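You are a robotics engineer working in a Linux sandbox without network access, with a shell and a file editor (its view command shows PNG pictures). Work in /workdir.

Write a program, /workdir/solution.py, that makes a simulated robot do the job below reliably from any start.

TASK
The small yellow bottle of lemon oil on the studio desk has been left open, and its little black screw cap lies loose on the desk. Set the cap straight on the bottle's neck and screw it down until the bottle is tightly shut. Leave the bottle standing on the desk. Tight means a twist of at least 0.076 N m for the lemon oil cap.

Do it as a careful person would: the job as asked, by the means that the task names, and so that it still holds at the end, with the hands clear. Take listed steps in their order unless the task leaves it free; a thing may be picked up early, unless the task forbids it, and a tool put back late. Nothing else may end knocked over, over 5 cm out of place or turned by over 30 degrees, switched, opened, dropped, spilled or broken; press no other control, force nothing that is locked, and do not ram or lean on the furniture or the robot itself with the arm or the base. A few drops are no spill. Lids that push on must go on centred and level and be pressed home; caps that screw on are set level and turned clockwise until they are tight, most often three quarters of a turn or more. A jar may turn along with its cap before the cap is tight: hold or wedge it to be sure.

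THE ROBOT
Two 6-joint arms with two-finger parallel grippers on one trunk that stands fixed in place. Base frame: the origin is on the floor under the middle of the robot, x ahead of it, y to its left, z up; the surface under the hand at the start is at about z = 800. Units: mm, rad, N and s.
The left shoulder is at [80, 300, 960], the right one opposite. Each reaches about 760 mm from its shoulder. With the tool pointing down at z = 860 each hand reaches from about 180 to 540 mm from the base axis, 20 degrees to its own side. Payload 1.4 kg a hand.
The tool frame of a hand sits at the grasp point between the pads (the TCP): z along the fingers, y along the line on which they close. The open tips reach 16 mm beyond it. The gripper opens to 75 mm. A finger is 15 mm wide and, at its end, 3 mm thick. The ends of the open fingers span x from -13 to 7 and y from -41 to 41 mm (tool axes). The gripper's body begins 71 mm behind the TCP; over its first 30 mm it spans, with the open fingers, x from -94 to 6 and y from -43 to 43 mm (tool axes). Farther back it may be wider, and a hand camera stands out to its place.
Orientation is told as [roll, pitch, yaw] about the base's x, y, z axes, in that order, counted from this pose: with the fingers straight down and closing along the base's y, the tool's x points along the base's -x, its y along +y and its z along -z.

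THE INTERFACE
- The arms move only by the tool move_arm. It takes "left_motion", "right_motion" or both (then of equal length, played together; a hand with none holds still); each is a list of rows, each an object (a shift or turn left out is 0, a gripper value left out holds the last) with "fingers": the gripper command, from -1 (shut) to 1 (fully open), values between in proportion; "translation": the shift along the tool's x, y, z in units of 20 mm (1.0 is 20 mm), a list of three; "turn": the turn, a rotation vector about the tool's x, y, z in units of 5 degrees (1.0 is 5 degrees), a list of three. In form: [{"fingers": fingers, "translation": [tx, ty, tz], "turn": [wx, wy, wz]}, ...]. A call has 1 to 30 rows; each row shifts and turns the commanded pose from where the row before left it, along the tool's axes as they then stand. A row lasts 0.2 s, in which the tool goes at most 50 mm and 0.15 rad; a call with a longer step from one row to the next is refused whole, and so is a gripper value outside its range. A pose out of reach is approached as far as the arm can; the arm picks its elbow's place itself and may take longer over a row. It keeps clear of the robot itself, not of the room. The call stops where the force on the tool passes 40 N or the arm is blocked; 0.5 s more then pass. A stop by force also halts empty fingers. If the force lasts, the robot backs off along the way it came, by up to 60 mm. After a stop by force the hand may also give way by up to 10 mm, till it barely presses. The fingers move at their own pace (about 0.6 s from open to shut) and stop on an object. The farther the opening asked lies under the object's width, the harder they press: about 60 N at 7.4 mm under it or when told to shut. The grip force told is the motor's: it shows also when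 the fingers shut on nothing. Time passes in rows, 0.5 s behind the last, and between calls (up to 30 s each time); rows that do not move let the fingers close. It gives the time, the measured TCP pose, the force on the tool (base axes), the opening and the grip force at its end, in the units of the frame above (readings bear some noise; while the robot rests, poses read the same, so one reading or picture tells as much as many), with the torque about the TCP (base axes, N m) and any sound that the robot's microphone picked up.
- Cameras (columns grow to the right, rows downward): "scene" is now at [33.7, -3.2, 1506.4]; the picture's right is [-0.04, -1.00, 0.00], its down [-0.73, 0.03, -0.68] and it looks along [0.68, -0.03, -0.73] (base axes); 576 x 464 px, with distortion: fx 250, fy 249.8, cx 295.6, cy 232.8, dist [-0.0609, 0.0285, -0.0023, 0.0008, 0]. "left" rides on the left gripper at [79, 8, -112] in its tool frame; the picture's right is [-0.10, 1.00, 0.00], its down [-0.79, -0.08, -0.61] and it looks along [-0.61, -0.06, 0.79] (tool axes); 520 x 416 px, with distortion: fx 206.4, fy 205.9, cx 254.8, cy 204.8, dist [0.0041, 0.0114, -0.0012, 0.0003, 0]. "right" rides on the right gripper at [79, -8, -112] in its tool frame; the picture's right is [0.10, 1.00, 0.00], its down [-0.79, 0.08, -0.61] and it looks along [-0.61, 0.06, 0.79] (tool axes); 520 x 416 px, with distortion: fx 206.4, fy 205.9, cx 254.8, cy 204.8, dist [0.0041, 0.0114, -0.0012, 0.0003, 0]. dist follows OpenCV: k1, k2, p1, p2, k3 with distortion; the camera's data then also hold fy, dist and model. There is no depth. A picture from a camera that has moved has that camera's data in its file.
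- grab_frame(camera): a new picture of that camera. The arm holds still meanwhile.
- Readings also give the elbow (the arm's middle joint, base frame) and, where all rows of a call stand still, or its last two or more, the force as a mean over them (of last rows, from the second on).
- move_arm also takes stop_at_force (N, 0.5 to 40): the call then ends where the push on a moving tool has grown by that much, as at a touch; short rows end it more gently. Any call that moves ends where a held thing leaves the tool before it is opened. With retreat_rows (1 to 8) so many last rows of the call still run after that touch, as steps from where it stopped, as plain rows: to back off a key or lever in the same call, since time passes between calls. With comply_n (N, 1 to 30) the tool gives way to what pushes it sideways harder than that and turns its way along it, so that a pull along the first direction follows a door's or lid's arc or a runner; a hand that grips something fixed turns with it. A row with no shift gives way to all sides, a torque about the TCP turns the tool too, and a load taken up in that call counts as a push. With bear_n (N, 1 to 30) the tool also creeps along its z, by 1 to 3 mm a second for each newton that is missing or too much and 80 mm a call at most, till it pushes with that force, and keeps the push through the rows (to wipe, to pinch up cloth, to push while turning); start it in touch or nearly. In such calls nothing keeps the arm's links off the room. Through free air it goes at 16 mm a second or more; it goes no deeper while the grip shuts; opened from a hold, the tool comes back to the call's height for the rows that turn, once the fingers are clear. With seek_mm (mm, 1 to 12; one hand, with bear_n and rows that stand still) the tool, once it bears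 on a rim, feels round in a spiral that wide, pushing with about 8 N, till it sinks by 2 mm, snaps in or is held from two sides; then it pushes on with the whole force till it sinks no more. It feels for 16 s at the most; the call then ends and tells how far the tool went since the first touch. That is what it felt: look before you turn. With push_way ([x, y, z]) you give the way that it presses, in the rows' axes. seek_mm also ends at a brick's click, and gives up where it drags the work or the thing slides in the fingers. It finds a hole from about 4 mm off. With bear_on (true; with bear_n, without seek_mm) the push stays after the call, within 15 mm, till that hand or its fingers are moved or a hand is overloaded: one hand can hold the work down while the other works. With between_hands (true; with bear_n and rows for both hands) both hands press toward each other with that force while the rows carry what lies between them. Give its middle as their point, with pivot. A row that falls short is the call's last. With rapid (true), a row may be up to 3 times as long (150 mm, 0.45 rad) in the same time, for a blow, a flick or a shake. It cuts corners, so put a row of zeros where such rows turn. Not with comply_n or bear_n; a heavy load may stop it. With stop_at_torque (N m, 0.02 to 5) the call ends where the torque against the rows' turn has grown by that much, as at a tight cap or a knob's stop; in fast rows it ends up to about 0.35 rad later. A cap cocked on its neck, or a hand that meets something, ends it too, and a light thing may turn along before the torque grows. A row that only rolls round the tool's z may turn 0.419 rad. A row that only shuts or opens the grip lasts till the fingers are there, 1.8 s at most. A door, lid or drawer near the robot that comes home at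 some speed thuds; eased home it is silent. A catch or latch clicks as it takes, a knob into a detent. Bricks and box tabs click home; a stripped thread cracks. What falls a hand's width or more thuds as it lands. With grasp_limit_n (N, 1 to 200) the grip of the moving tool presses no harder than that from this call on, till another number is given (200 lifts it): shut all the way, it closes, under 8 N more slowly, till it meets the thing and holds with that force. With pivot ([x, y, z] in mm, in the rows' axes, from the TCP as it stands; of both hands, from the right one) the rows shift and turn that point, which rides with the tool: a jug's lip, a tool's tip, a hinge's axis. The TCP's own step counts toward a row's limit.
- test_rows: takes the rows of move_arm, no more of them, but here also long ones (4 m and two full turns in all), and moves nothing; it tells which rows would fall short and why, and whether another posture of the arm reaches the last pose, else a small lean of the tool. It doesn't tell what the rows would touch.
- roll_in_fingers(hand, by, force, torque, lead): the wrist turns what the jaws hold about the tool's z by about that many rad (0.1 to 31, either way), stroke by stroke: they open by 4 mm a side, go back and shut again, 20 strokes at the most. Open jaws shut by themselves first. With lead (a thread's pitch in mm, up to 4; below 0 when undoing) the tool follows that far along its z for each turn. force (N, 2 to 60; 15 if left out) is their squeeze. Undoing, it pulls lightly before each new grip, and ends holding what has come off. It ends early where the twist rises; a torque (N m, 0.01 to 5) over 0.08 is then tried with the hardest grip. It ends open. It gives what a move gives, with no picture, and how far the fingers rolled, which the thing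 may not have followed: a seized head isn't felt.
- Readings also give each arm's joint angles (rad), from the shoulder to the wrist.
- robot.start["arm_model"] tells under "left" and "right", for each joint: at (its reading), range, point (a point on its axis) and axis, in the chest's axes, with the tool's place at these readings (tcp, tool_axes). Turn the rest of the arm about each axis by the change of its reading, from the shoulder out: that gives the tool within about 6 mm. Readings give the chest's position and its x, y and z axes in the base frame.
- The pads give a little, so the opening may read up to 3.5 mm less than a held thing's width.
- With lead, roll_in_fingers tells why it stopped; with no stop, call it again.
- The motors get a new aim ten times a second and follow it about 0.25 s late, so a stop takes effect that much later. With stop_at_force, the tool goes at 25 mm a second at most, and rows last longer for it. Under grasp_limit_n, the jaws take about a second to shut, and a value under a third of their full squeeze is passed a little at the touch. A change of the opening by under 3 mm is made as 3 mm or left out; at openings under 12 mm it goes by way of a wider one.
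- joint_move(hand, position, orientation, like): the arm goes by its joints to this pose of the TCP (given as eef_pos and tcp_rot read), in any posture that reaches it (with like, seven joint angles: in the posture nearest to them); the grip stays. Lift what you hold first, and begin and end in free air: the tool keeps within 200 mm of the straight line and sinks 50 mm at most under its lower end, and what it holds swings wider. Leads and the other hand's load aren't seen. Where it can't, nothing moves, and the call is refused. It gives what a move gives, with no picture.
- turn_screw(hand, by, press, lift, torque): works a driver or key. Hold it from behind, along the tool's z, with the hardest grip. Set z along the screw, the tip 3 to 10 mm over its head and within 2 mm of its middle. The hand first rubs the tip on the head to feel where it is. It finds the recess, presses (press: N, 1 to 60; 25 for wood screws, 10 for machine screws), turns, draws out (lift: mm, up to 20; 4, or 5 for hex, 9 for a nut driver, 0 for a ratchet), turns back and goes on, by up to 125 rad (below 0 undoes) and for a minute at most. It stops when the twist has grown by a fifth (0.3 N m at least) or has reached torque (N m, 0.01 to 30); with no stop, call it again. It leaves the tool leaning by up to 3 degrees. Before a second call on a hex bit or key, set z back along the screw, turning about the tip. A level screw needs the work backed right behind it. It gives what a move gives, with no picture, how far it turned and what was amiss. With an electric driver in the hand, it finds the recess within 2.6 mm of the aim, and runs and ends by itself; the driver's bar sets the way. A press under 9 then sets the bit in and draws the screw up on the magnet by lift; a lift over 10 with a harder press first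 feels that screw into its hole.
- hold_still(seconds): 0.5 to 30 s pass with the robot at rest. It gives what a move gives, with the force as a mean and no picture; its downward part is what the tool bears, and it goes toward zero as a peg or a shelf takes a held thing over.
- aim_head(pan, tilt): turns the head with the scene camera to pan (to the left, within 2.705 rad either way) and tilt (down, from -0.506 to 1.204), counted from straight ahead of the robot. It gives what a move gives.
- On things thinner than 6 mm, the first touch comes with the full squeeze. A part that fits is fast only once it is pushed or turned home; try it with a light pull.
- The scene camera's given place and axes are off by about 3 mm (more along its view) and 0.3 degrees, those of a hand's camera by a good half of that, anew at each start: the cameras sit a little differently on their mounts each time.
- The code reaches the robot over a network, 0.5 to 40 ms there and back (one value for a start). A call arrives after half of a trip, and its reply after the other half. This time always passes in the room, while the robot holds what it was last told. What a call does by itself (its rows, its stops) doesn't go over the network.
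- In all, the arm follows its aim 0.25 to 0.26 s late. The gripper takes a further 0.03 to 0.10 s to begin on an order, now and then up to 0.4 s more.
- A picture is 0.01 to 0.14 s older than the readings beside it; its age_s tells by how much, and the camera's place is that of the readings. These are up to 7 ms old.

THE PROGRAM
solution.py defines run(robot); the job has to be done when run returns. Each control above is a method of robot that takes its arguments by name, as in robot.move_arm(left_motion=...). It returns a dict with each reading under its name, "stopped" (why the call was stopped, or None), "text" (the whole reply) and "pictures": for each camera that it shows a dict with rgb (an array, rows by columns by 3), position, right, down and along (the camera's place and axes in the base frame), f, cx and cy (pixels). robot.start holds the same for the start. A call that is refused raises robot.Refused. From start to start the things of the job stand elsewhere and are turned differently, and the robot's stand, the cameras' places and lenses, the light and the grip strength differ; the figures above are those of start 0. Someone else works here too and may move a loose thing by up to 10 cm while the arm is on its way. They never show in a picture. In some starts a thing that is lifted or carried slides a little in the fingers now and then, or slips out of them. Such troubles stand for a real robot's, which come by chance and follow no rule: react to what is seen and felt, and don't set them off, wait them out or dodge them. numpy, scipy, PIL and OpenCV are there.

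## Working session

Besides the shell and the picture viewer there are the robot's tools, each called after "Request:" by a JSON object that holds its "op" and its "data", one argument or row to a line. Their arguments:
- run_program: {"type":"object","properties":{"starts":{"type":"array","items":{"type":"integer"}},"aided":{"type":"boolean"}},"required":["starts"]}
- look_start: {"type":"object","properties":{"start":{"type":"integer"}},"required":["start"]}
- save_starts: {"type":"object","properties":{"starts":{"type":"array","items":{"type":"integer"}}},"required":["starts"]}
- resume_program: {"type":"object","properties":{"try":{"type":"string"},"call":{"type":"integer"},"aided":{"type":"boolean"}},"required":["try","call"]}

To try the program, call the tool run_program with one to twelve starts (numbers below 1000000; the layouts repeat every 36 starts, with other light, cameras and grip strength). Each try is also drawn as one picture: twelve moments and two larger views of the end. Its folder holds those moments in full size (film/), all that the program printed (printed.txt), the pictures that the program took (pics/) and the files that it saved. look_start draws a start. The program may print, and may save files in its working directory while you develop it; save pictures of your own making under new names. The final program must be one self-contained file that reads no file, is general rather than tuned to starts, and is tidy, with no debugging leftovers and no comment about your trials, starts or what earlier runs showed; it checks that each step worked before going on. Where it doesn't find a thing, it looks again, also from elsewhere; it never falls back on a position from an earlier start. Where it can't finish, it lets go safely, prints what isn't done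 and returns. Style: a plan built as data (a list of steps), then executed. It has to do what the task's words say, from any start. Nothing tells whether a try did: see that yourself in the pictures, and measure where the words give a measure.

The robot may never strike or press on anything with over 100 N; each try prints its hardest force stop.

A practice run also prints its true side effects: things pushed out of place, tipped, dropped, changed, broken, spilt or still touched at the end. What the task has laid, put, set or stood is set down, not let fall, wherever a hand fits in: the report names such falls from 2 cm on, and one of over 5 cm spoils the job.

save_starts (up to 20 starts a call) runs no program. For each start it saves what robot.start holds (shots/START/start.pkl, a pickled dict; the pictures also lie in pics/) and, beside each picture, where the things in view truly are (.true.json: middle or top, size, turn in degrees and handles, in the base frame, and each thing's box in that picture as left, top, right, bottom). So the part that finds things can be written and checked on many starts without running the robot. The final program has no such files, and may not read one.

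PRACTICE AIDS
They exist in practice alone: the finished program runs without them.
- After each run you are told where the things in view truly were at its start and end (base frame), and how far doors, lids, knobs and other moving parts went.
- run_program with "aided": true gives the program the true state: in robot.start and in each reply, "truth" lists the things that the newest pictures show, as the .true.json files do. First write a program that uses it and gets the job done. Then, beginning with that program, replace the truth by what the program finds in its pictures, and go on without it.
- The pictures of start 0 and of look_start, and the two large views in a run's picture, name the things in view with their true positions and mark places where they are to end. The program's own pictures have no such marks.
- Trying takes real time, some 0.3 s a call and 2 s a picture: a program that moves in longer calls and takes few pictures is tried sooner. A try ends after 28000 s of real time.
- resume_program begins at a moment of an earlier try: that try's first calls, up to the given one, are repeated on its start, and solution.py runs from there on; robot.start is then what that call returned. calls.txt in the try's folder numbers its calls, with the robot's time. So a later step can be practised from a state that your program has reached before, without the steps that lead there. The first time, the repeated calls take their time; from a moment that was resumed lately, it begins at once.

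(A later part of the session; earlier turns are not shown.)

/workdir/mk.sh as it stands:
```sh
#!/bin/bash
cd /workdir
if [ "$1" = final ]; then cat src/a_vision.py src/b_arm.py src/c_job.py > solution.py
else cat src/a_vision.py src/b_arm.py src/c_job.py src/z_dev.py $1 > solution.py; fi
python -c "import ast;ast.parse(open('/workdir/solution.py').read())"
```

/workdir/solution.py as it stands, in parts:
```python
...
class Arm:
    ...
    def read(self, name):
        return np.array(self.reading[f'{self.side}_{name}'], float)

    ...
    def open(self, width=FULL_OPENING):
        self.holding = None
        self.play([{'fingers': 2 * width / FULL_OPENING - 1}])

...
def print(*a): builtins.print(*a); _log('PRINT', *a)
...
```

Request:
{"op": "run_program", "data": {
  "starts": [130,139,149],
  "aided": true
}}

```text
start 130: the program ran to its end; ended at 783 s after 791 calls; force stops 0; side effects: lemon oil/cap is still touched; picture: runs/041_start130/film.png
truly, at the start (base frame, mm): lemon oil bottle middle [497.0, -28.0, 852.0], turned 12.0 degrees; headphones middle [421.0, 295.0, 842.0], turned -70.0 degrees; headphone lead middle [395.0, 473.0, 808.0]; chorus pedal footswitch middle [596.0, -167.0, 847.0], slid to -0.0 (shut 0.0, open 4.0); gate pedal middle [600.0, -245.0, 820.0], turned -95.0 degrees; microphone boom middle [415.0, -405.0, 1027.0], turned to -0.0 degrees (shut -5.0, open 45.0); left control key middle [267.0, 186.0, 678.0], slid to -0.0 (shut 0.0, open 2.0); gate pedal depth knob middle [633.0, -263.0, 848.0], turned to 108.0 degrees (shut 0.0, open 270.0); gate pedal level knob middle [635.0, -233.0, 848.0], turned to 108.0 degrees (shut 0.0, open 270.0); left alt key middle [267.0, 157.0, 678.0], slid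 to -0.0 (shut 0.0, open 2.0); right arrow key middle [267.0, -141.0, 678.0], slid to -0.0 (shut 0.0, open 2.0); chorus pedal middle [630.0, -165.0, 820.0], turned -86.0 degrees; down arrow key middle [267.0, -122.0, 678.0], slid to -0.0 (shut 0.0, open 2.0); preamp power switch middle [632.0, -340.0, 911.0], turned to 38.0 degrees (shut 0.0, open 38.0); function key middle [267.0, 132.0, 678.0], slid to -0.0 (shut 0.0, open 2.0); left arrow key middle [267.0, -102.0, 678.0], slid to -0.0 (shut 0.0, open 2.0)
truly, at the end (base frame, mm): lemon oil bottle middle [339.0, -13.0, 852.0], turned 42.0 degrees; lemon oil cap middle [375.0, 50.0, 811.0], turned -100.0 degrees; computer keyboard middle [309.0, 20.0, 667.0], turned -90.0 degrees; space bar middle [267.0, 60.0, 678.0], slid to -0.0 (shut 0.0, open 2.0); right alt key middle [267.0, -16.0, 678.0], slid to -0.0 (shut 0.0, open 2.0); function key middle [267.0, 132.0, 678.0], slid to -0.0 (shut 0.0, open 2.0); right control key middle [267.0, -46.0, 678.0], slid to -0.0 (shut 0.0, open 2.0); left alt key middle [267.0, 157.0, 678.0], slid to -0.0 (shut 0.0, open 2.0); microphone boom middle [415.0, -405.0, 1027.0], turned to -0.0 degrees (shut -5.0, open 45.0); left control key middle [267.0, 186.0, 678.0], slid to -0.0 (shut 0.0, open 2.0); left arrow key middle [267.0, -102.0, 678.0], slid to -0.0 (shut 0.0, open 2.0); headphones middle [421.0, 295.0, 842.0], turned -70.0 degrees; keyboard tray middle [500.0, -62.0, 649.0], slid to 0.0 (shut 0.0, open 260.0); down arrow key middle [267.0, -122.0, 678.0], slid to -0.0 (shut 0.0, open 2.0); right arrow key middle [267.0, -141.0, 678.0], slid to -0.0 (shut 0.0, open 2.0); pick box middle [620.0, -85.0, 823.0], turned -78.0 degrees
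truly, parts that move: chorus pedal footswitch slides from 0 (shut) to 4 (open) mm: -0 at the start, -0 to -0 on the way, -0 at the end; microphone boom turns from -5 (shut) to 45 (open) degrees: -0 at the start, -0 to -0 on the way, -0 at the end; left control key slides from 0 (shut) to 2 (open) mm: -0 at the start, -0 to -0 on the way, -0 at the end; gate pedal depth knob turns from 0 (shut) to 270 (open) degrees: 108 at the start, 108 to 108 on the way, 108 at the end; gate pedal level knob turns from 0 (shut) to 270 (open) degrees: 108 at the start, 108 to 108 on the way, 108 at the end; left alt key slides from 0 (shut) to 2 (open) mm: -0 at the start, -0 to -0 on the way, -0 at the end; right arrow key slides from 0 (shut) to 2 (open) mm: -0 at the start, -0 to -0 on the way, -0 at the end; down arrow key slides from 0 (shut) to 2 (open) mm: -0 at the start, -0 to -0 on the way, -0 at the end
Could not turn the cap the right way up: laid askew.
Could not stand the bottle within upright reach: the bottle does not stand within reach and clear of the cap.
Could not pick the cap up: the cap does not stand on its rim.
picked the cap up

start 139: the program ran to its end; ended at 683 s after 691 calls; force stops 0; side effects: lemon oil/cap is still touched; picture: runs/041_start139/film.png
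truly, at the start (base frame, mm): lemon oil bottle middle [439.0, -66.0, 852.0], turned 125.0 degrees; headphones middle [521.0, 245.0, 842.0], turned -70.0 degrees; headphone lead middle [495.0, 423.0, 808.0]; right arrow key middle [367.0, -191.0, 678.0], slid to -0.0 (shut 0.0, open 2.0); microphone boom middle [515.0, -455.0, 1027.0], turned to -0.0 degrees (shut -5.0, open 45.0); down arrow key middle [367.0, -172.0, 678.0], slid to -0.0 (shut 0.0, open 2.0); left arrow key middle [367.0, -152.0, 678.0], slid to -0.0 (shut 0.0, open 2.0); left control key middle [367.0, 136.0, 678.0], slid to -0.0 (shut 0.0, open 2.0); left alt key middle [367.0, 107.0, 678.0], slid to -0.0 (shut 0.0, open 2.0); right control key middle [367.0, -96.0, 678.0], slid to -0.0 (shut 0.0, open 2.0); function key middle [367.0, 82.0, 678.0], slid to -0.0 (shut 0.0, open 2.0); gate pedal middle [700.0, -295.0, 820.0], turned -95.0 degrees; chorus pedal footswitch middle [696.0, -217.0, 847.0], slid to -0.0 (shut 0.0, open 4.0); right alt key middle [367.0, -66.0, 678.0], slid to -0.0 (shut 0.0, open 2.0); lemon oil cap middle [530.0, -10.0, 811.0], turned -90.0 degrees; gate pedal depth knob middle [733.0, -313.0, 848.0], turned to 108.0 degrees (shut 0.0, open 270.0)
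truly, at the end (base frame, mm): lemon oil bottle middle [387.0, 48.0, 852.0], turned 144.0 degrees; lemon oil cap middle [425.0, 117.0, 811.0], turned -69.0 degrees; headphones middle [522.0, 247.0, 842.0], turned -69.0 degrees; left shift key middle [391.0, 135.0, 678.0], slid to -0.0 (shut 0.0, open 2.0); left alt key middle [367.0, 107.0, 678.0], slid to -0.0 (shut 0.0, open 2.0); left control key middle [367.0, 136.0, 678.0], slid to -0.0 (shut 0.0, open 2.0); function key middle [367.0, 82.0, 678.0], slid to -0.0 (shut 0.0, open 2.0); n key middle [391.0, 12.0, 678.0], slid to -0.0 (shut 0.0, open 2.0); space bar middle [367.0, 10.0, 678.0], slid to -0.0 (shut 0.0, open 2.0); m key middle [391.0, -7.0, 678.0], slid to -0.0 (shut 0.0, open 2.0); comma key middle [391.0, -27.0, 678.0], slid to -0.0 (shut 0.0, open 2.0); computer keyboard middle [409.0, -30.0, 667.0], turned -90.0 degrees; full stop key middle [391.0, -46.0, 678.0], slid to -0.0 (shut 0.0, open 2.0); right alt key middle [367.0, -66.0, 678.0], slid to -0.0 (shut 0.0, open 2.0); right control key middle [367.0, -96.0, 678.0], slid to -0.0 (shut 0.0, open 2.0); right shift key middle [391.0, -106.0, 678.0], slid to -0.0 (shut 0.0, open 2.0)
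truly, parts that move: right arrow key slides from 0 (shut) to 2 (open) mm: -0 at the start, -0 to -0 on the way, -0 at the end; microphone boom turns from -5 (shut) to 45 (open) degrees: -0 at the start, -0 to -0 on the way, -0 at the end; down arrow key slides from 0 (shut) to 2 (open) mm: -0 at the start, -0 to -0 on the way, -0 at the end; left arrow key slides from 0 (shut) to 2 (open) mm: -0 at the start, -0 to -0 on the way, -0 at the end; left control key slides from 0 (shut) to 2 (open) mm: -0 at the start, -0 to -0 on the way, -0 at the end; left alt key slides from 0 (shut) to 2 (open) mm: -0 at the start, -0 to -0 on the way, -0 at the end; right control key slides from 0 (shut) to 2 (open) mm: -0 at the start, -0 to -0 on the way, -0 at the end; function key slides from 0 (shut) to 2 (open) mm: -0 at the start, -0 to -0 on the way, -0 at the end
Could not turn the cap the right way up: laid askew.
Could not pick the cap up: the cap does not stand on its rim.
picked the cap up

start 149: the program ran to its end; ended at 743 s after 741 calls; force stops 0; side effects: lemon oil/cap is still touched; picture: runs/041_start149/film.png
truly, at the start (base frame, mm): lemon oil bottle middle [401.0, -48.0, 852.0], turned 168.0 degrees; headphones middle [471.0, 295.0, 842.0], turned -70.0 degrees; headphone lead middle [445.0, 473.0, 808.0]; left control key middle [317.0, 186.0, 678.0], slid to -0.0 (shut 0.0, open 2.0); microphone boom middle [465.0, -405.0, 1027.0], turned to -0.0 degrees (shut -5.0, open 45.0); left alt key middle [317.0, 157.0, 678.0], slid to -0.0 (shut 0.0, open 2.0); right arrow key middle [317.0, -141.0, 678.0], slid to -0.0 (shut 0.0, open 2.0); function key middle [317.0, 132.0, 678.0], slid to -0.0 (shut 0.0, open 2.0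); down arrow key middle [317.0, -122.0, 678.0], slid to -0.0 (shut 0.0, open 2.0); left arrow key middle [317.0, -102.0, 678.0], slid to -0.0 (shut 0.0, open 2.0); space bar middle [317.0, 60.0, 678.0], slid to -0.0 (shut 0.0, open 2.0); gate pedal footswitch middle [616.0, -242.0, 847.0], slid to -0.0 (shut 0.0, open 4.0); lemon oil cap middle [480.0, 40.0, 811.0], turned -90.0 degrees; right control key middle [317.0, -46.0, 678.0], slid to -0.0 (shut 0.0, open 2.0); right alt key middle [317.0, -16.0, 678.0], slid to -0.0 (shut 0.0, open 2.0); gate pedal middle [650.0, -245.0, 820.0], turned -95.0 degrees
truly, at the end (base frame, mm): lemon oil bottle middle [338.0, -12.0, 852.0], turned 172.0 degrees; lemon oil cap middle [386.0, 40.0, 811.0], turned -136.0 degrees; computer keyboard middle [359.0, 20.0, 667.0], turned -90.0 degrees; space bar middle [317.0, 60.0, 678.0], slid to -0.0 (shut 0.0, open 2.0); right alt key middle [317.0, -16.0, 678.0], slid to -0.0 (shut 0.0, open 2.0); right control key middle [317.0, -46.0, 678.0], slid to -0.0 (shut 0.0, open 2.0); function key middle [317.0, 132.0, 678.0], slid to -0.0 (shut 0.0, open 2.0); left alt key middle [317.0, 157.0, 678.0], slid to -0.0 (shut 0.0, open 2.0); left arrow key middle [317.0, -102.0, 678.0], slid to -0.0 (shut 0.0, open 2.0); left control key middle [317.0, 186.0, 678.0], slid to -0.0 (shut 0.0, open 2.0); down arrow key middle [317.0, -122.0, 678.0], slid to -0.0 (shut 0.0, open 2.0); right arrow key middle [317.0, -141.0, 678.0], slid to -0.0 (shut 0.0, open 2.0); headphones middle [471.0, 295.0, 842.0], turned -70.0 degrees; keyboard tray middle [550.0, -62.0, 649.0], slid to 0.0 (shut 0.0, open 260.0); microphone boom middle [465.0, -405.0, 1027.0], turned to -0.0 degrees (shut -5.0,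 open 45.0); pick box middle [670.0, -85.0, 823.0], turned -78.0 degrees
truly, parts that move: left control key slides from 0 (shut) to 2 (open) mm: -0 at the start, -0 to -0 on the way, -0 at the end; microphone boom turns from -5 (shut) to 45 (open) degrees: -0 at the start, -0 to -0 on the way, -0 at the end; left alt key slides from 0 (shut) to 2 (open) mm: -0 at the start, -0 to -0 on the way, -0 at the end; right arrow key slides from 0 (shut) to 2 (open) mm: -0 at the start, -0 to -0 on the way, -0 at the end; function key slides from 0 (shut) to 2 (open) mm: -0 at the start, -0 to -0 on the way, -0 at the end; down arrow key slides from 0 (shut) to 2 (open) mm: -0 at the start, -0 to -0 on the way, -0 at the end; left arrow key slides from 0 (shut) to 2 (open) mm: -0 at the start, -0 to -0 on the way, -0 at the end; space bar slides from 0 (shut) to 2 (open) mm: -0 at the start, -0 to -0 on the way, -0 at the end
Could not turn the cap the right way up: laid askew.
Could not pick the cap up: the cap does not stand on its rim.
picked the cap up
```

```bash
cd /workdir; cp -r src src_v6; ./mk.sh final; cp solution.py solution_042.py; python -m pyflakes solution.py 2>&1 | head; awk 'length>112{print FILENAME": "FNR": "length}' solution.py; grep -n -i -E "truth|open\(.*['\"]|pickle|trial|start [0-9]" solution.py; python - <<'E'
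import ast,re
s=open('/workdir/solution.py').read()
t=ast.parse(s)
names=set()
for n in ast.walk(t):
    if isinstance(n,(ast.FunctionDef,ast.ClassDef)): names.add(n.name)
    if isinstance(n,ast.Name) and n.id.isupper(): names.add(n.id)
    if isinstance(n,ast.Attribute) and isinstance(n.ctx,ast.Store): names.add(n.attr)
print([n for n in names if len(re.findall(r'\b'+n+r'\b',s))<2])
done={22,31,24,11,3,13,0,5,8,16,26,35}
print([180+l for l in range(36) if l not in done])
E
```

```text
python3.13: No module named pyflakes
225:        def misses(trial):
226:            return np.sum((view.project(placed(trial).carry(points)) - edges) * normals, axis=1)
[]
[181, 182, 184, 186, 187, 189, 190, 192, 194, 195, 197, 198, 199, 200, 201, 203, 205, 207, 208, 209, 210, 212, 213, 214]
```

Request:
{"op": "run_program", "data": {
  "starts": [181,182,184,186,187,189,190,192,194,195,197,198]
}}

```text
start 181: the program ran to its end; ended at 462 s after 541 calls; force stops 0; side effects: none; picture: runs/042_start181/film.png
truly, at the start (base frame, mm): lemon oil bottle middle [545.0, -114.0, 852.0], turned 71.0 degrees; headphones middle [471.0, 245.0, 842.0], turned -70.0 degrees; headphone lead middle [445.0, 423.0, 808.0]; microphone boom middle [465.0, -455.0, 1027.0], turned to -0.0 degrees (shut -5.0, open 45.0); right arrow key middle [317.0, -191.0, 678.0], slid to -0.0 (shut 0.0, open 2.0); down arrow key middle [317.0, -172.0, 678.0], slid to -0.0 (shut 0.0, open 2.0); gate pedal middle [650.0, -295.0, 820.0], turned -95.0 degrees; chorus pedal footswitch middle [646.0, -217.0, 847.0], slid to -0.0 (shut 0.0, open 4.0); left control key middle [317.0, 136.0, 678.0], slid to -0.0 (shut 0.0, open 2.0); left arrow key middle [317.0, -152.0, 678.0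], slid to -0.0 (shut 0.0, open 2.0); left alt key middle [317.0, 107.0, 678.0], slid to -0.0 (shut 0.0, open 2.0); gate pedal level knob middle [685.0, -283.0, 848.0], turned to 108.0 degrees (shut 0.0, open 270.0); chorus pedal middle [680.0, -215.0, 820.0], turned -86.0 degrees; right control key middle [317.0, -96.0, 678.0], slid to -0.0 (shut 0.0, open 2.0); function key middle [317.0, 82.0, 678.0], slid to -0.0 (shut 0.0, open 2.0); lemon oil cap middle [480.0, -10.0, 811.0], turned -90.0 degrees
truly, at the end (base frame, mm): lemon oil bottle middle [552.0, -113.0, 852.0], turned -40.0 degrees; headphones middle [471.0, 245.0, 842.0], turned -70.0 degrees; headphone lead middle [445.0, 423.0, 808.0]; right arrow key middle [317.0, -191.0, 678.0], slid to -0.0 (shut 0.0, open 2.0); down arrow key middle [317.0, -172.0, 678.0], slid to -0.0 (shut 0.0, open 2.0); left arrow key middle [317.0, -152.0, 678.0], slid to -0.0 (shut 0.0, open 2.0); microphone boom middle [465.0, -455.0, 1027.0], turned to -0.0 degrees (shut -5.0, open 45.0); left control key middle [317.0, 136.0, 678.0], slid to -0.0 (shut 0.0, open 2.0); right control key middle [317.0, -96.0, 678.0], slid to -0.0 (shut 0.0, open 2.0); lemon oil cap middle [552.0, -113.0, 897.0], turned -65.0 degrees; left alt key middle [317.0, 107.0, 678.0], slid to -0.0 (shut 0.0, open 2.0); right alt key middle [317.0, -66.0, 678.0], slid to -0.0 (shut 0.0, open 2.0); function key middle [317.0, 82.0, 678.0], slid to -0.0 (shut 0.0, open 2.0); computer keyboard middle [359.0, -30.0, 667.0], turned -90.0 degrees; space bar middle [317.0, 10.0, 678.0], slid to -0.0 (shut 0.0, open 2.0); gate pedal middle [650.0, -295.0, 820.0], turned -95.0 degrees
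truly, parts that move: microphone boom turns from -5 (shut) to 45 (open) degrees: -0 at the start, -0 to -0 on the way, -0 at the end; right arrow key slides from 0 (shut) to 2 (open) mm: -0 at the start, -0 to -0 on the way, -0 at the end; down arrow key slides from 0 (shut) to 2 (open) mm: -0 at the start, -0 to -0 on the way, -0 at the end; chorus pedal footswitch slides from 0 (shut) to 4 (open) mm: -0 at the start, -0 to -0 on the way, -0 at the end; left control key slides from 0 (shut) to 2 (open) mm: -0 at the start, -0 to -0 on the way, -0 at the end; left arrow key slides from 0 (shut) to 2 (open) mm: -0 at the start, -0 to -0 on the way, -0 at the end; left alt key slides from 0 (shut) to 2 (open) mm: -0 at the start, -0 to -0 on the way, -0 at the end; gate pedal level knob turns from 0 (shut) to 270 (open) degrees: 108 at the start, 108 to 108 on the way, 108 at the end
The bottle stands on the desk, shut with a twist of 0.18 N m.

start 182: the program ran to its end; ended at 412 s after 466 calls; force stops 0; side effects: none; picture: runs/042_start182/film.png
truly, at the start (base frame, mm): lemon oil bottle middle [358.0, -119.0, 852.0], turned 60.0 degrees; headphones middle [421.0, 295.0, 842.0], turned -70.0 degrees; headphone lead middle [395.0, 473.0, 808.0]; chorus pedal footswitch middle [596.0, -167.0, 847.0], slid to -0.0 (shut 0.0, open 4.0); gate pedal middle [600.0, -245.0, 820.0], turned -95.0 degrees; microphone boom middle [415.0, -405.0, 1027.0], turned to -0.0 degrees (shut -5.0, open 45.0); left control key middle [267.0, 186.0, 678.0], slid to -0.0 (shut 0.0, open 2.0); gate pedal depth knob middle [633.0, -263.0, 848.0], turned to 108.0 degrees (shut 0.0, open 270.0); chorus pedal middle [630.0, -165.0, 820.0], turned -86.0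 degrees; left alt key middle [267.0, 157.0, 678.0], slid to -0.0 (shut 0.0, open 2.0); preamp power switch middle [632.0, -340.0, 911.0], turned to 38.0 degrees (shut 0.0, open 38.0); function key middle [267.0, 132.0, 678.0], slid to -0.0 (shut 0.0, open 2.0); pick box lid middle [620.0, -85.0, 849.0], turned -78.0 degrees; lemon oil cap middle [430.0, 40.0, 811.0], turned -90.0 degrees; pick box middle [620.0, -85.0, 823.0], turned -78.0 degrees; chorus pedal depth knob middle [665.0, -178.0, 848.0], turned to 108.0 degrees (shut 0.0, open 270.0)
truly, at the end (base frame, mm): lemon oil bottle middle [354.0, -118.0, 852.0], turned -39.0 degrees; lemon oil cap middle [354.0, -118.0, 897.0], turned -43.0 degrees; headphones middle [421.0, 295.0, 842.0], turned -70.0 degrees; microphone boom middle [415.0, -405.0, 1027.0], turned to -0.0 degrees (shut -5.0, open 45.0); headphone lead middle [395.0, 473.0, 808.0]; left control key middle [267.0, 186.0, 678.0], slid to -0.0 (shut 0.0, open 2.0); left alt key middle [267.0, 157.0, 678.0], slid to -0.0 (shut 0.0, open 2.0); function key middle [267.0, 132.0, 678.0], slid to -0.0 (shut 0.0, open 2.0); right control key middle [267.0, -46.0, 678.0], slid to -0.0 (shut 0.0, open 2.0); gate pedal middle [600.0, -245.0, 820.0], turned -95.0 degrees; space bar middle [267.0, 60.0, 678.0], slid to -0.0 (shut 0.0, open 2.0); right alt key middle [267.0, -16.0, 678.0], slid to -0.0 (shut 0.0, open 2.0); monitor controller mono switch middle [632.0, 305.0, 868.0], turned to -0.0 degrees (shut 0.0, open 38.0); monitor controller mute switch middle [632.0, 350.0, 868.0], turned to -0.0 degrees (shut 0.0, open 38.0); computer keyboard middle [309.0, 20.0, 667.0], turned -90.0 degrees; chorus pedal middle [630.0, -165.0, 820.0], turned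 -86.0 degrees
truly, parts that move: chorus pedal footswitch slides from 0 (shut) to 4 (open) mm: -0 at the start, -0 to -0 on the way, -0 at the end; microphone boom turns from -5 (shut) to 45 (open) degrees: -0 at the start, -0 to -0 on the way, -0 at the end; left control key slides from 0 (shut) to 2 (open) mm: -0 at the start, -0 to -0 on the way, -0 at the end; gate pedal depth knob turns from 0 (shut) to 270 (open) degrees: 108 at the start, 108 to 108 on the way, 108 at the end; left alt key slides from 0 (shut) to 2 (open) mm: -0 at the start, -0 to -0 on the way, -0 at the end; preamp power switch turns from 0 (shut) to 38 (open) degrees: 38 at the start, 38 to 38 on the way, 38 at the end; function key slides from 0 (shut) to 2 (open) mm: -0 at the start, -0 to -0 on the way, -0 at the end; chorus pedal depth knob turns from 0 (shut) to 270 (open) degrees: 108 at the start, 108 to 108 on the way, 108 at the end
The bottle stands on the desk, shut with a twist of 0.18 N m.

start 184: the program ran to its end; ended at 463 s after 541 calls; force stops 0; side effects: none; picture: runs/042_start184/film.png
truly, at the start (base frame, mm): lemon oil bottle middle [504.0, 7.0, 852.0], turned 99.0 degrees; headphones middle [421.0, 295.0, 842.0], turned -70.0 degrees; headphone lead middle [395.0, 473.0, 808.0]; chorus pedal footswitch middle [596.0, -167.0, 847.0], slid to -0.0 (shut 0.0, open 4.0); gate pedal middle [600.0, -245.0, 820.0], turned -95.0 degrees; microphone boom middle [415.0, -405.0, 1027.0], turned to -0.0 degrees (shut -5.0, open 45.0); left control key middle [267.0, 186.0, 678.0], slid to -0.0 (shut 0.0, open 2.0); gate pedal level knob middle [635.0, -233.0, 848.0], turned to 108.0 degrees (shut 0.0, open 270.0); gate pedal depth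 knob middle [633.0, -263.0, 848.0], turned to 108.0 degrees (shut 0.0, open 270.0); left alt key middle [267.0, 157.0, 678.0], slid to -0.0 (shut 0.0, open 2.0); chorus pedal middle [630.0, -165.0, 820.0], turned -86.0 degrees; left arrow key middle [267.0, -102.0, 678.0], slid to -0.0 (shut 0.0, open 2.0); function key middle [267.0, 132.0, 678.0], slid to -0.0 (shut 0.0, open 2.0); pick box lid middle [620.0, -85.0, 849.0], turned -78.0 degrees; preamp power switch middle [632.0, -340.0, 911.0], turned to 38.0 degrees (shut 0.0, open 38.0); lemon oil cap middle [430.0, 40.0, 811.0], turned -90.0 degrees
truly, at the end (base frame, mm): lemon oil bottle middle [511.0, 11.0, 852.0], turned -6.0 degrees; headphones middle [421.0, 295.0, 842.0], turned -70.0 degrees; microphone boom middle [415.0, -405.0, 1027.0], turned to -0.0 degrees (shut -5.0, open 45.0); right arrow key middle [267.0, -141.0, 678.0], slid to -0.0 (shut 0.0, open 2.0); left control key middle [267.0, 186.0, 678.0], slid to -0.0 (shut 0.0, open 2.0); headphone lead middle [395.0, 473.0, 808.0]; down arrow key middle [267.0, -122.0, 678.0], slid to -0.0 (shut 0.0, open 2.0); left alt key middle [267.0, 157.0, 678.0], slid to -0.0 (shut 0.0, open 2.0); left arrow key middle [267.0, -102.0, 678.0], slid to -0.0 (shut 0.0, open 2.0); lemon oil cap middle [511.0, 11.0, 897.0], turned -51.0 degrees; right control key middle [267.0, -46.0, 678.0], slid to -0.0 (shut 0.0, open 2.0); space bar middle [267.0, 60.0, 678.0], slid to -0.0 (shut 0.0, open 2.0); chorus pedal footswitch middle [596.0, -167.0, 847.0], slid to -0.0 (shut 0.0, open 4.0); gate pedal middle [600.0, -245.0, 820.0], turned -95.0 degrees; right alt key middle [267.0, -16.0, 678.0], slid to -0.0 (shut 0.0, open 2.0); monitor controller mono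 switch middle [632.0, 305.0, 868.0], turned to -0.0 degrees (shut 0.0, open 38.0)
truly, parts that move: chorus pedal footswitch slides from 0 (shut) to 4 (open) mm: -0 at the start, -0 to -0 on the way, -0 at the end; microphone boom turns from -5 (shut) to 45 (open) degrees: -0 at the start, -0 to -0 on the way, -0 at the end; left control key slides from 0 (shut) to 2 (open) mm: -0 at the start, -0 to -0 on the way, -0 at the end; gate pedal level knob turns from 0 (shut) to 270 (open) degrees: 108 at the start, 108 to 108 on the way, 108 at the end; gate pedal depth knob turns from 0 (shut) to 270 (open) degrees: 108 at the start, 108 to 108 on the way, 108 at the end; left alt key slides from 0 (shut) to 2 (open) mm: -0 at the start, -0 to -0 on the way, -0 at the end; left arrow key slides from 0 (shut) to 2 (open) mm: -0 at the start, -0 to -0 on the way, -0 at the end; function key slides from 0 (shut) to 2 (open) mm: -0 at the start, -0 to -0 on the way, -0 at the end
The bottle stands on the desk, shut with a twist of 0.24 N m.

start 186: the program ran to its end; ended at 466 s after 559 calls; force stops 0; side effects: none; picture: runs/042_start186/film.png
truly, at the start (base frame, mm): lemon oil bottle middle [436.0, -10.0, 852.0], turned 73.0 degrees; headphones middle [521.0, 345.0, 842.0], turned -70.0 degrees; left control key middle [367.0, 236.0, 678.0], slid to -0.0 (shut 0.0, open 2.0); left alt key middle [367.0, 207.0, 678.0], slid to -0.0 (shut 0.0, open 2.0); function key middle [367.0, 182.0, 678.0], slid to -0.0 (shut 0.0, open 2.0); headphone lead middle [495.0, 523.0, 808.0]; microphone boom middle [515.0, -355.0, 1027.0], turned to -0.0 degrees (shut -5.0, open 45.0); v key middle [391.0, 151.0, 678.0], slid to -0.0 (shut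 0.0, open 2.0); lemon oil cap middle [530.0, 90.0, 811.0], turned -90.0 degrees; b key middle [391.0, 132.0, 678.0], slid to -0.0 (shut 0.0, open 2.0); n key middle [391.0, 112.0, 678.0], slid to -0.0 (shut 0.0, open 2.0); space bar middle [367.0, 110.0, 678.0], slid to -0.0 (shut 0.0, open 2.0); m key middle [391.0, 93.0, 678.0], slid to -0.0 (shut 0.0, open 2.0); right arrow key middle [367.0, -91.0, 678.0], slid to -0.0 (shut 0.0, open 2.0); computer mouse middle [440.0, -480.0, 679.0], turned -98.0 degrees; comma key middle [391.0, 73.0, 678.0], slid to -0.0 (shut 0.0, open 2.0)
truly, at the end (base frame, mm): lemon oil bottle middle [439.0, -1.0, 852.0], turned -22.0 degrees; headphones middle [521.0, 345.0, 842.0], turned -70.0 degrees; microphone boom middle [515.0, -355.0, 1027.0], turned to -0.0 degrees (shut -5.0, open 45.0); left control key middle [367.0, 236.0, 678.0], slid to -0.0 (shut 0.0, open 2.0); left alt key middle [367.0, 207.0, 678.0], slid to -0.0 (shut 0.0, open 2.0); left shift key middle [391.0, 235.0, 678.0], slid to -0.0 (shut 0.0, open 2.0); function key middle [367.0, 182.0, 678.0], slid to -0.0 (shut 0.0, open 2.0); lemon oil cap middle [439.0, -1.0, 897.0], turned -40.0 degrees; space bar middle [367.0, 110.0, 678.0], slid to -0.0 (shut 0.0, open 2.0); right arrow key middle [367.0, -91.0, 678.0], slid to -0.0 (shut 0.0, open 2.0); down arrow key middle [367.0, -72.0, 678.0], slid to -0.0 (shut 0.0, open 2.0); up arrow key middle [387.0, -72.0, 678.0], slid to -0.0 (shut 0.0, open 2.0); left arrow key middle [367.0, -52.0, 678.0], slid to -0.0 (shut 0.0, open 2.0); computer keyboard middle [409.0, 70.0, 667.0], turned -90.0 degrees; right alt key middle [367.0, 34.0, 678.0], slid to -0.0 (shut 0.0, open 2.0); headphone lead middle [495.0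, 523.0, 808.0]
truly, parts that move: left control key slides from 0 (shut) to 2 (open) mm: -0 at the start, -0 to -0 on the way, -0 at the end; left alt key slides from 0 (shut) to 2 (open) mm: -0 at the start, -0 to -0 on the way, -0 at the end; function key slides from 0 (shut) to 2 (open) mm: -0 at the start, -0 to -0 on the way, -0 at the end; microphone boom turns from -5 (shut) to 45 (open) degrees: -0 at the start, -0 to -0 on the way, -0 at the end; v key slides from 0 (shut) to 2 (open) mm: -0 at the start, -0 to -0 on the way, -0 at the end; b key slides from 0 (shut) to 2 (open) mm: -0 at the start, -0 to -0 on the way, -0 at the end; n key slides from 0 (shut) to 2 (open) mm: -0 at the start, -0 to -0 on the way, -0 at the end; space bar slides from 0 (shut) to 2 (open) mm: -0 at the start, -0 to -0 on the way, -0 at the end
The bottle stands on the desk, shut with a twist of 0.24 N m.

start 187: the program ran to its end; ended at 457 s after 510 calls; force stops 0; side effects: none; picture: runs/042_start187/film.png
truly, at the start (base frame, mm): lemon oil bottle middle [565.0, -177.0, 852.0], turned 8.0 degrees; headphones middle [521.0, 295.0, 842.0], turned -70.0 degrees; headphone lead middle [495.0, 473.0, 808.0]; left shift key middle [391.0, 185.0, 678.0], slid to -0.0 (shut 0.0, open 2.0); left control key middle [367.0, 186.0, 678.0], slid to -0.0 (shut 0.0, open 2.0); z key middle [391.0, 160.0, 678.0], slid to -0.0 (shut 0.0, open 2.0); left alt key middle [367.0, 157.0, 678.0], slid to -0.0 (shut 0.0, open 2.0); x key middle [391.0, 140.0, 678.0], slid to -0.0 (shut 0.0, open 2.0); right arrow key middle [367.0, -141.0, 678.0], slid to -0.0 (shut 0.0, open 2.0); function key middle [367.0, 132.0, 678.0], slid to -0.0 (shut 0.0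, open 2.0); c key middle [391.0, 121.0, 678.0], slid to -0.0 (shut 0.0, open 2.0); microphone boom middle [515.0, -405.0, 1027.0], turned to -0.0 degrees (shut -5.0, open 45.0); down arrow key middle [367.0, -122.0, 678.0], slid to -0.0 (shut 0.0, open 2.0); up arrow key middle [387.0, -122.0, 678.0], slid to -0.0 (shut 0.0, open 2.0); v key middle [391.0, 101.0, 678.0], slid to -0.0 (shut 0.0, open 2.0); left arrow key middle [367.0, -102.0, 678.0], slid to -0.0 (shut 0.0, open 2.0)
truly, at the end (base frame, mm): lemon oil bottle middle [575.0, -174.0, 852.0], turned -95.0 degrees; headphones middle [521.0, 295.0, 842.0], turned -70.0 degrees; microphone boom middle [515.0, -405.0, 1027.0], turned to -0.0 degrees (shut -5.0, open 45.0); left control key middle [367.0, 186.0, 678.0], slid to -0.0 (shut 0.0, open 2.0); right arrow key middle [367.0, -141.0, 678.0], slid to -0.0 (shut 0.0, open 2.0); left shift key middle [391.0, 185.0, 678.0], slid to -0.0 (shut 0.0, open 2.0); left alt key middle [367.0, 157.0, 678.0], slid to -0.0 (shut 0.0, open 2.0); down arrow key middle [367.0, -122.0, 678.0], slid to -0.0 (shut 0.0, open 2.0); lemon oil cap middle [575.0, -174.0, 897.0], turned -63.0 degrees; up arrow key middle [387.0, -122.0, 678.0], slid to -0.0 (shut 0.0, open 2.0); function key middle [367.0, 132.0, 678.0], slid to -0.0 (shut 0.0, open 2.0); left arrow key middle [367.0, -102.0, 678.0], slid to -0.0 (shut 0.0, open 2.0); headphone lead middle [495.0, 473.0, 808.0]; right control key middle [367.0, -46.0, 678.0], slid to -0.0 (shut 0.0, open 2.0); right shift key middle [391.0, -56.0, 678.0], slid to -0.0 (shut 0.0, open 2.0); space bar middle [367.0, 60.0, 678.0], slid to -0.0 (shut 0.0, open 2.0)
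truly, parts that move: left shift key slides from 0 (shut) to 2 (open) mm: -0 at the start, -0 to -0 on the way, -0 at the end; left control key slides from 0 (shut) to 2 (open) mm: -0 at the start, -0 to -0 on the way, -0 at the end; z key slides from 0 (shut) to 2 (open) mm: -0 at the start, -0 to -0 on the way, -0 at the end; left alt key slides from 0 (shut) to 2 (open) mm: -0 at the start, -0 to -0 on the way, -0 at the end; x key slides from 0 (shut) to 2 (open) mm: -0 at the start, -0 to -0 on the way, -0 at the end; right arrow key slides from 0 (shut) to 2 (open) mm: -0 at the start, -0 to -0 on the way, -0 at the end; function key slides from 0 (shut) to 2 (open) mm: -0 at the start, -0 to -0 on the way, -0 at the end; c key slides from 0 (shut) to 2 (open) mm: -0 at the start, -0 to -0 on the way, -0 at the end
The bottle stands on the desk, shut with a twist of 0.13 N m.

start 189: the program ran to its end; ended at 438 s after 512 calls; force stops 0; side effects: none; picture: runs/042_start189/film.png
truly, at the start (base frame, mm): lemon oil bottle middle [442.0, -82.0, 852.0], turned -16.0 degrees; headphones middle [471.0, 345.0, 842.0], turned -70.0 degrees; left control key middle [317.0, 236.0, 678.0], slid to -0.0 (shut 0.0, open 2.0); microphone boom middle [465.0, -355.0, 1027.0], turned to -0.0 degrees (shut -5.0, open 45.0); left alt key middle [317.0, 207.0, 678.0], slid to -0.0 (shut 0.0, open 2.0); function key middle [317.0, 182.0, 678.0], slid to -0.0 (shut 0.0, open 2.0); headphone lead middle [445.0, 523.0, 808.0]; space bar middle [317.0, 110.0, 678.0], slid to -0.0 (shut 0.0, open 2.0); lemon oil cap middle [480.0, 90.0, 811.0], turned -90.0 degrees; right arrow key middle [317.0, -91.0, 678.0], slid to -0.0 (shut 0.0, open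 2.0); down arrow key middle [317.0, -72.0, 678.0], slid to -0.0 (shut 0.0, open 2.0); left arrow key middle [317.0, -52.0, 678.0], slid to -0.0 (shut 0.0, open 2.0); computer keyboard middle [359.0, 70.0, 667.0], turned -90.0 degrees; gate pedal footswitch middle [616.0, -192.0, 847.0], slid to -0.0 (shut 0.0, open 4.0); right alt key middle [317.0, 34.0, 678.0], slid to -0.0 (shut 0.0, open 2.0); right control key middle [317.0, 4.0, 678.0], slid to -0.0 (shut 0.0, open 2.0)
truly, at the end (base frame, mm): lemon oil bottle middle [445.0, -78.0, 852.0], turned -113.0 degrees; headphones middle [471.0, 345.0, 842.0], turned -70.0 degrees; microphone boom middle [465.0, -355.0, 1027.0], turned to -0.0 degrees (shut -5.0, open 45.0); lemon oil cap middle [445.0, -78.0, 897.0], turned -53.0 degrees; left control key middle [317.0, 236.0, 678.0], slid to -0.0 (shut 0.0, open 2.0); left alt key middle [317.0, 207.0, 678.0], slid to -0.0 (shut 0.0, open 2.0); function key middle [317.0, 182.0, 678.0], slid to -0.0 (shut 0.0, open 2.0); right arrow key middle [317.0, -91.0, 678.0], slid to -0.0 (shut 0.0, open 2.0); space bar middle [317.0, 110.0, 678.0], slid to -0.0 (shut 0.0, open 2.0); down arrow key middle [317.0, -72.0, 678.0], slid to -0.0 (shut 0.0, open 2.0); left arrow key middle [317.0, -52.0, 678.0], slid to -0.0 (shut 0.0, open 2.0); headphone lead middle [445.0, 523.0, 808.0]; computer keyboard middle [359.0, 70.0, 667.0], turned -90.0 degrees; right alt key middle [317.0, 34.0, 678.0], slid to -0.0 (shut 0.0, open 2.0); right control key middle [317.0, 4.0, 678.0], slid to -0.0 (shut 0.0, open 2.0); microphone arm middle [345.0, -629.0, 965.0], turned to -20.0 degrees (shut -20.0, open 80.0)
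truly, parts that move: left control key slides from 0 (shut) to 2 (open) mm: -0 at the start, -0 to -0 on the way, -0 at the end; microphone boom turns from -5 (shut) to 45 (open) degrees: -0 at the start, -0 to -0 on the way, -0 at the end; left alt key slides from 0 (shut) to 2 (open) mm: -0 at the start, -0 to -0 on the way, -0 at the end; function key slides from 0 (shut) to 2 (open) mm: -0 at the start, -0 to -0 on the way, -0 at the end; space bar slides from 0 (shut) to 2 (open) mm: -0 at the start, -0 to -0 on the way, -0 at the end; right arrow key slides from 0 (shut) to 2 (open) mm: -0 at the start, -0 to -0 on the way, -0 at the end; down arrow key slides from 0 (shut) to 2 (open) mm: -0 at the start, -0 to -0 on the way, -0 at the end; left arrow key slides from 0 (shut) to 2 (open) mm: -0 at the start, -0 to -0 on the way, -0 at the end
The bottle stands on the desk, shut with a twist of 0.23 N m.

start 190: the program ran to its end; ended at 446 s after 506 calls; force stops 0; side effects: none; picture: runs/042_start190/film.png
truly, at the start (base frame, mm): lemon oil bottle middle [496.0, -151.0, 852.0], turned -27.0 degrees; headphones middle [471.0, 245.0, 842.0], turned -70.0 degrees; headphone lead middle [445.0, 423.0, 808.0]; microphone boom middle [465.0, -455.0, 1027.0], turned to -0.0 degrees (shut -5.0, open 45.0); right arrow key middle [317.0, -191.0, 678.0], slid to -0.0 (shut 0.0, open 2.0); gate pedal middle [650.0, -295.0, 820.0], turned -95.0 degrees; down arrow key middle [317.0, -172.0, 678.0], slid to -0.0 (shut 0.0, open 2.0); chorus pedal footswitch middle [646.0, -217.0, 847.0], slid to -0.0 (shut 0.0, open 4.0); left control key middle [317.0, 136.0, 678.0], slid to -0.0 (shut 0.0, open 2.0); left arrow key middle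 [317.0, -152.0, 678.0], slid to -0.0 (shut 0.0, open 2.0); left alt key middle [317.0, 107.0, 678.0], slid to -0.0 (shut 0.0, open 2.0); gate pedal depth knob middle [683.0, -313.0, 848.0], turned to 108.0 degrees (shut 0.0, open 270.0); gate pedal level knob middle [685.0, -283.0, 848.0], turned to 108.0 degrees (shut 0.0, open 270.0); chorus pedal middle [680.0, -215.0, 820.0], turned -86.0 degrees; function key middle [317.0, 82.0, 678.0], slid to -0.0 (shut 0.0, open 2.0); right control key middle [317.0, -96.0, 678.0], slid to -0.0 (shut 0.0, open 2.0)
truly, at the end (base frame, mm): lemon oil bottle middle [493.0, -144.0, 852.0], turned -127.0 degrees; headphones middle [471.0, 245.0, 842.0], turned -70.0 degrees; lemon oil cap middle [493.0, -144.0, 897.0], turned -56.0 degrees; headphone lead middle [445.0, 423.0, 808.0]; right arrow key middle [317.0, -191.0, 678.0], slid to -0.0 (shut 0.0, open 2.0); down arrow key middle [317.0, -172.0, 678.0], slid to -0.0 (shut 0.0, open 2.0); left arrow key middle [317.0, -152.0, 678.0], slid to -0.0 (shut 0.0, open 2.0); microphone boom middle [465.0, -455.0, 1027.0], turned to -0.0 degrees (shut -5.0, open 45.0); left control key middle [317.0, 136.0, 678.0], slid to -0.0 (shut 0.0, open 2.0); right control key middle [317.0, -96.0, 678.0], slid to -0.0 (shut 0.0, open 2.0); left alt key middle [317.0, 107.0, 678.0], slid to -0.0 (shut 0.0, open 2.0); right alt key middle [317.0, -66.0, 678.0], slid to -0.0 (shut 0.0, open 2.0); function key middle [317.0, 82.0, 678.0], slid to -0.0 (shut 0.0, open 2.0); computer keyboard middle [359.0, -30.0, 667.0], turned -90.0 degrees; space bar middle [317.0, 10.0, 678.0], slid to -0.0 (shut 0.0, open 2.0); gate pedal middle [650.0, -295.0, 820.0], turned -95.0 degrees
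truly, parts that move: microphone boom turns from -5 (shut) to 45 (open) degrees: -0 at the start, -0 to -0 on the way, -0 at the end; right arrow key slides from 0 (shut) to 2 (open) mm: -0 at the start, -0 to -0 on the way, -0 at the end; down arrow key slides from 0 (shut) to 2 (open) mm: -0 at the start, -0 to -0 on the way, -0 at the end; chorus pedal footswitch slides from 0 (shut) to 4 (open) mm: -0 at the start, -0 to -0 on the way, -0 at the end; left control key slides from 0 (shut) to 2 (open) mm: -0 at the start, -0 to -0 on the way, -0 at the end; left arrow key slides from 0 (shut) to 2 (open) mm: -0 at the start, -0 to -0 on the way, -0 at the end; left alt key slides from 0 (shut) to 2 (open) mm: -0 at the start, -0 to -0 on the way, -0 at the end; gate pedal depth knob turns from 0 (shut) to 270 (open) degrees: 108 at the start, 108 to 108 on the way, 108 at the end
The bottle stands on the desk, shut with a twist of 0.14 N m.

start 192: the program ran to its end; ended at 562 s after 627 calls; force stops 0; side effects: none; picture: runs/042_start192/film.png
truly, at the start (base frame, mm): lemon oil bottle middle [530.0, -104.0, 852.0], turned -3.0 degrees; headphones middle [421.0, 345.0, 842.0], turned -70.0 degrees; microphone boom middle [415.0, -355.0, 1027.0], turned to -0.0 degrees (shut -5.0, open 45.0); left control key middle [267.0, 236.0, 678.0], slid to -0.0 (shut 0.0, open 2.0); left alt key middle [267.0, 207.0, 678.0], slid to -0.0 (shut 0.0, open 2.0); function key middle [267.0, 182.0, 678.0], slid to -0.0 (shut 0.0, open 2.0); headphone lead middle [395.0, 523.0, 808.0]; lemon oil cap middle [430.0, 90.0, 811.0], turned -90.0 degrees; right arrow key middle [267.0, -91.0, 678.0], slid to -0.0 (shut 0.0, open 2.0); down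 arrow key middle [267.0, -72.0, 678.0], slid to -0.0 (shut 0.0, open 2.0); gate pedal footswitch middle [566.0, -192.0, 847.0], slid to -0.0 (shut 0.0, open 4.0); space bar middle [267.0, 110.0, 678.0], slid to -0.0 (shut 0.0, open 2.0); left arrow key middle [267.0, -52.0, 678.0], slid to -0.0 (shut 0.0, open 2.0); gate pedal middle [600.0, -195.0, 820.0], turned -95.0 degrees; computer keyboard middle [309.0, 70.0, 667.0], turned -90.0 degrees; chorus pedal footswitch middle [596.0, -117.0, 847.0], slid to -0.0 (shut 0.0, open 4.0)
truly, at the end (base frame, mm): lemon oil bottle middle [536.0, -98.0, 852.0], turned -93.0 degrees; headphones middle [421.0, 345.0, 842.0], turned -70.0 degrees; microphone boom middle [415.0, -356.0, 1027.0], turned to -0.1 degrees (shut -5.0, open 45.0); left control key middle [267.0, 236.0, 678.0], slid to -0.0 (shut 0.0, open 2.0); left alt key middle [267.0, 207.0, 678.0], slid to -0.0 (shut 0.0, open 2.0); function key middle [267.0, 182.0, 678.0], slid to -0.0 (shut 0.0, open 2.0); lemon oil cap middle [536.0, -98.0, 897.0], turned -50.0 degrees; right arrow key middle [267.0, -91.0, 678.0], slid to -0.0 (shut 0.0, open 2.0); gate pedal footswitch middle [566.0, -192.0, 847.0], slid to -0.0 (shut 0.0, open 4.0); space bar middle [267.0, 110.0, 678.0], slid to -0.0 (shut 0.0, open 2.0); down arrow key middle [267.0, -72.0, 678.0], slid to -0.0 (shut 0.0, open 2.0); headphone lead middle [395.0, 523.0, 808.0]; left arrow key middle [267.0, -52.0, 678.0], slid to -0.0 (shut 0.0, open 2.0); computer keyboard middle [309.0, 70.0, 667.0], turned -90.0 degrees; gate pedal middle [600.0, -195.0, 820.0], turned -95.0 degrees; right alt key middle [267.0, 34.0, 678.0], slid to -0.0 (shut 0.0, open 2.0)
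truly, parts that move: microphone boom turns from -5 (shut) to 45 (open) degrees: -0 at the start, -0.1 to -0 on the way, -0.1 at the end; left control key slides from 0 (shut) to 2 (open) mm: -0 at the start, -0 to -0 on the way, -0 at the end; left alt key slides from 0 (shut) to 2 (open) mm: -0 at the start, -0 to -0 on the way, -0 at the end; function key slides from 0 (shut) to 2 (open) mm: -0 at the start, -0 to -0 on the way, -0 at the end; right arrow key slides from 0 (shut) to 2 (open) mm: -0 at the start, -0 to -0 on the way, -0 at the end; down arrow key slides from 0 (shut) to 2 (open) mm: -0 at the start, -0 to -0 on the way, -0 at the end; gate pedal footswitch slides from 0 (shut) to 4 (open) mm: -0 at the start, -0 to -0 on the way, -0 at the end; space bar slides from 0 (shut) to 2 (open) mm: -0 at the start, -0 to -0 on the way, -0 at the end
Could not stand the bottle within upright reach: the bottle does not stand within reach and clear of the cap.
Could not stand the bottle back in its place: the right hand does not rise.
Could not stand the bottle back in its place: the bottle is not where it was.
The bottle stands on the desk, shut with a twist of 0.20 N m.

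start 194: the program ran to its end; ended at 447 s after 534 calls; force stops 0; side effects: none; picture: runs/042_start194/film.png
truly, at the start (base frame, mm): lemon oil bottle middle [436.0, -47.0, 852.0], turned 101.0 degrees; headphones middle [471.0, 295.0, 842.0], turned -70.0 degrees; headphone lead middle [445.0, 473.0, 808.0]; left control key middle [317.0, 186.0, 678.0], slid to -0.0 (shut 0.0, open 2.0); microphone boom middle [465.0, -405.0, 1027.0], turned to -0.0 degrees (shut -5.0, open 45.0); left alt key middle [317.0, 157.0, 678.0], slid to -0.0 (shut 0.0, open 2.0); right arrow key middle [317.0, -141.0, 678.0], slid to -0.0 (shut 0.0, open 2.0); function key middle [317.0, 132.0, 678.0], slid to -0.0 (shut 0.0, open 2.0); down arrow key middle [317.0, -122.0, 678.0], slid to -0.0 (shut 0.0, open 2.0); left arrow key middle [317.0, -102.0, 678.0], slid to -0.0 (shut 0.0, open 2.0); space bar middle [317.0, 60.0, 678.0], slid to -0.0 (shut 0.0, open 2.0); gate pedal footswitch middle [616.0, -242.0, 847.0], slid to -0.0 (shut 0.0, open 4.0); lemon oil cap middle [480.0, 40.0, 811.0], turned -90.0 degrees; right control key middle [317.0, -46.0, 678.0], slid to -0.0 (shut 0.0, open 2.0); right alt key middle [317.0, -16.0, 678.0], slid to -0.0 (shut 0.0, open 2.0); gate pedal middle [650.0, -245.0, 820.0], turned -95.0 degrees
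truly, at the end (base frame, mm): lemon oil bottle middle [444.0, -46.0, 852.0], turned -6.0 degrees; headphones middle [471.0, 295.0, 842.0], turned -70.0 degrees; lemon oil cap middle [444.0, -46.0, 897.0], turned -37.0 degrees; microphone boom middle [465.0, -405.0, 1027.0], turned to -0.0 degrees (shut -5.0, open 45.0); right arrow key middle [317.0, -141.0, 678.0], slid to -0.0 (shut 0.0, open 2.0); left control key middle [317.0, 186.0, 678.0], slid to -0.0 (shut 0.0, open 2.0); down arrow key middle [317.0, -122.0, 678.0], slid to -0.0 (shut 0.0, open 2.0); left alt key middle [317.0, 157.0, 678.0], slid to -0.0 (shut 0.0, open 2.0); left arrow key middle [317.0, -102.0, 678.0], slid to -0.0 (shut 0.0, open 2.0); headphone lead middle [445.0, 473.0, 808.0]; function key middle [317.0, 132.0, 678.0], slid to -0.0 (shut 0.0, open 2.0); right control key middle [317.0, -46.0, 678.0], slid to -0.0 (shut 0.0, open 2.0); space bar middle [317.0, 60.0, 678.0], slid to -0.0 (shut 0.0, open 2.0); right alt key middle [317.0, -16.0, 678.0], slid to -0.0 (shut 0.0, open 2.0); gate pedal footswitch middle [616.0, -242.0, 847.0], slid to -0.0 (shut 0.0, open 4.0); computer keyboard middle [359.0, 20.0, 667.0], turned -90.0 degrees
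truly, parts that move: left control key slides from 0 (shut) to 2 (open) mm: -0 at the start, -0 to -0 on the way, -0 at the end; microphone boom turns from -5 (shut) to 45 (open) degrees: -0 at the start, -0 to -0 on the way, -0 at the end; left alt key slides from 0 (shut) to 2 (open) mm: -0 at the start, -0 to -0 on the way, -0 at the end; right arrow key slides from 0 (shut) to 2 (open) mm: -0 at the start, -0 to -0 on the way, -0 at the end; function key slides from 0 (shut) to 2 (open) mm: -0 at the start, -0 to -0 on the way, -0 at the end; down arrow key slides from 0 (shut) to 2 (open) mm: -0 at the start, -0 to -0 on the way, -0 at the end; left arrow key slides from 0 (shut) to 2 (open) mm: -0 at the start, -0 to -0 on the way, -0 at the end; space bar slides from 0 (shut) to 2 (open) mm: -0 at the start, -0 to -0 on the way, -0 at the end
The bottle stands on the desk, shut with a twist of 0.18 N m.

start 195: the program ran to its end; ended at 460 s after 541 calls; force stops 0; side effects: none; picture: runs/042_start195/film.png
truly, at the start (base frame, mm): lemon oil bottle middle [536.0, -16.0, 852.0], turned 89.0 degrees; headphones middle [471.0, 295.0, 842.0], turned -70.0 degrees; left control key middle [317.0, 186.0, 678.0], slid to -0.0 (shut 0.0, open 2.0); headphone lead middle [445.0, 473.0, 808.0]; microphone boom middle [465.0, -405.0, 1027.0], turned to -0.0 degrees (shut -5.0, open 45.0); left alt key middle [317.0, 157.0, 678.0], slid to -0.0 (shut 0.0, open 2.0); right arrow key middle [317.0, -141.0, 678.0], slid to -0.0 (shut 0.0, open 2.0); function key middle [317.0, 132.0, 678.0], slid to -0.0 (shut 0.0, open 2.0); down arrow key middle [317.0, -122.0, 678.0], slid to -0.0 (shut 0.0, open 2.0); left arrow key middle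 [317.0, -102.0, 678.0], slid to -0.0 (shut 0.0, open 2.0); gate pedal footswitch middle [616.0, -242.0, 847.0], slid to -0.0 (shut 0.0, open 4.0); space bar middle [317.0, 60.0, 678.0], slid to -0.0 (shut 0.0, open 2.0); lemon oil cap middle [480.0, 40.0, 811.0], turned -90.0 degrees; right control key middle [317.0, -46.0, 678.0], slid to -0.0 (shut 0.0, open 2.0); right alt key middle [317.0, -16.0, 678.0], slid to -0.0 (shut 0.0, open 2.0); gate pedal middle [650.0, -245.0, 820.0], turned -95.0 degrees
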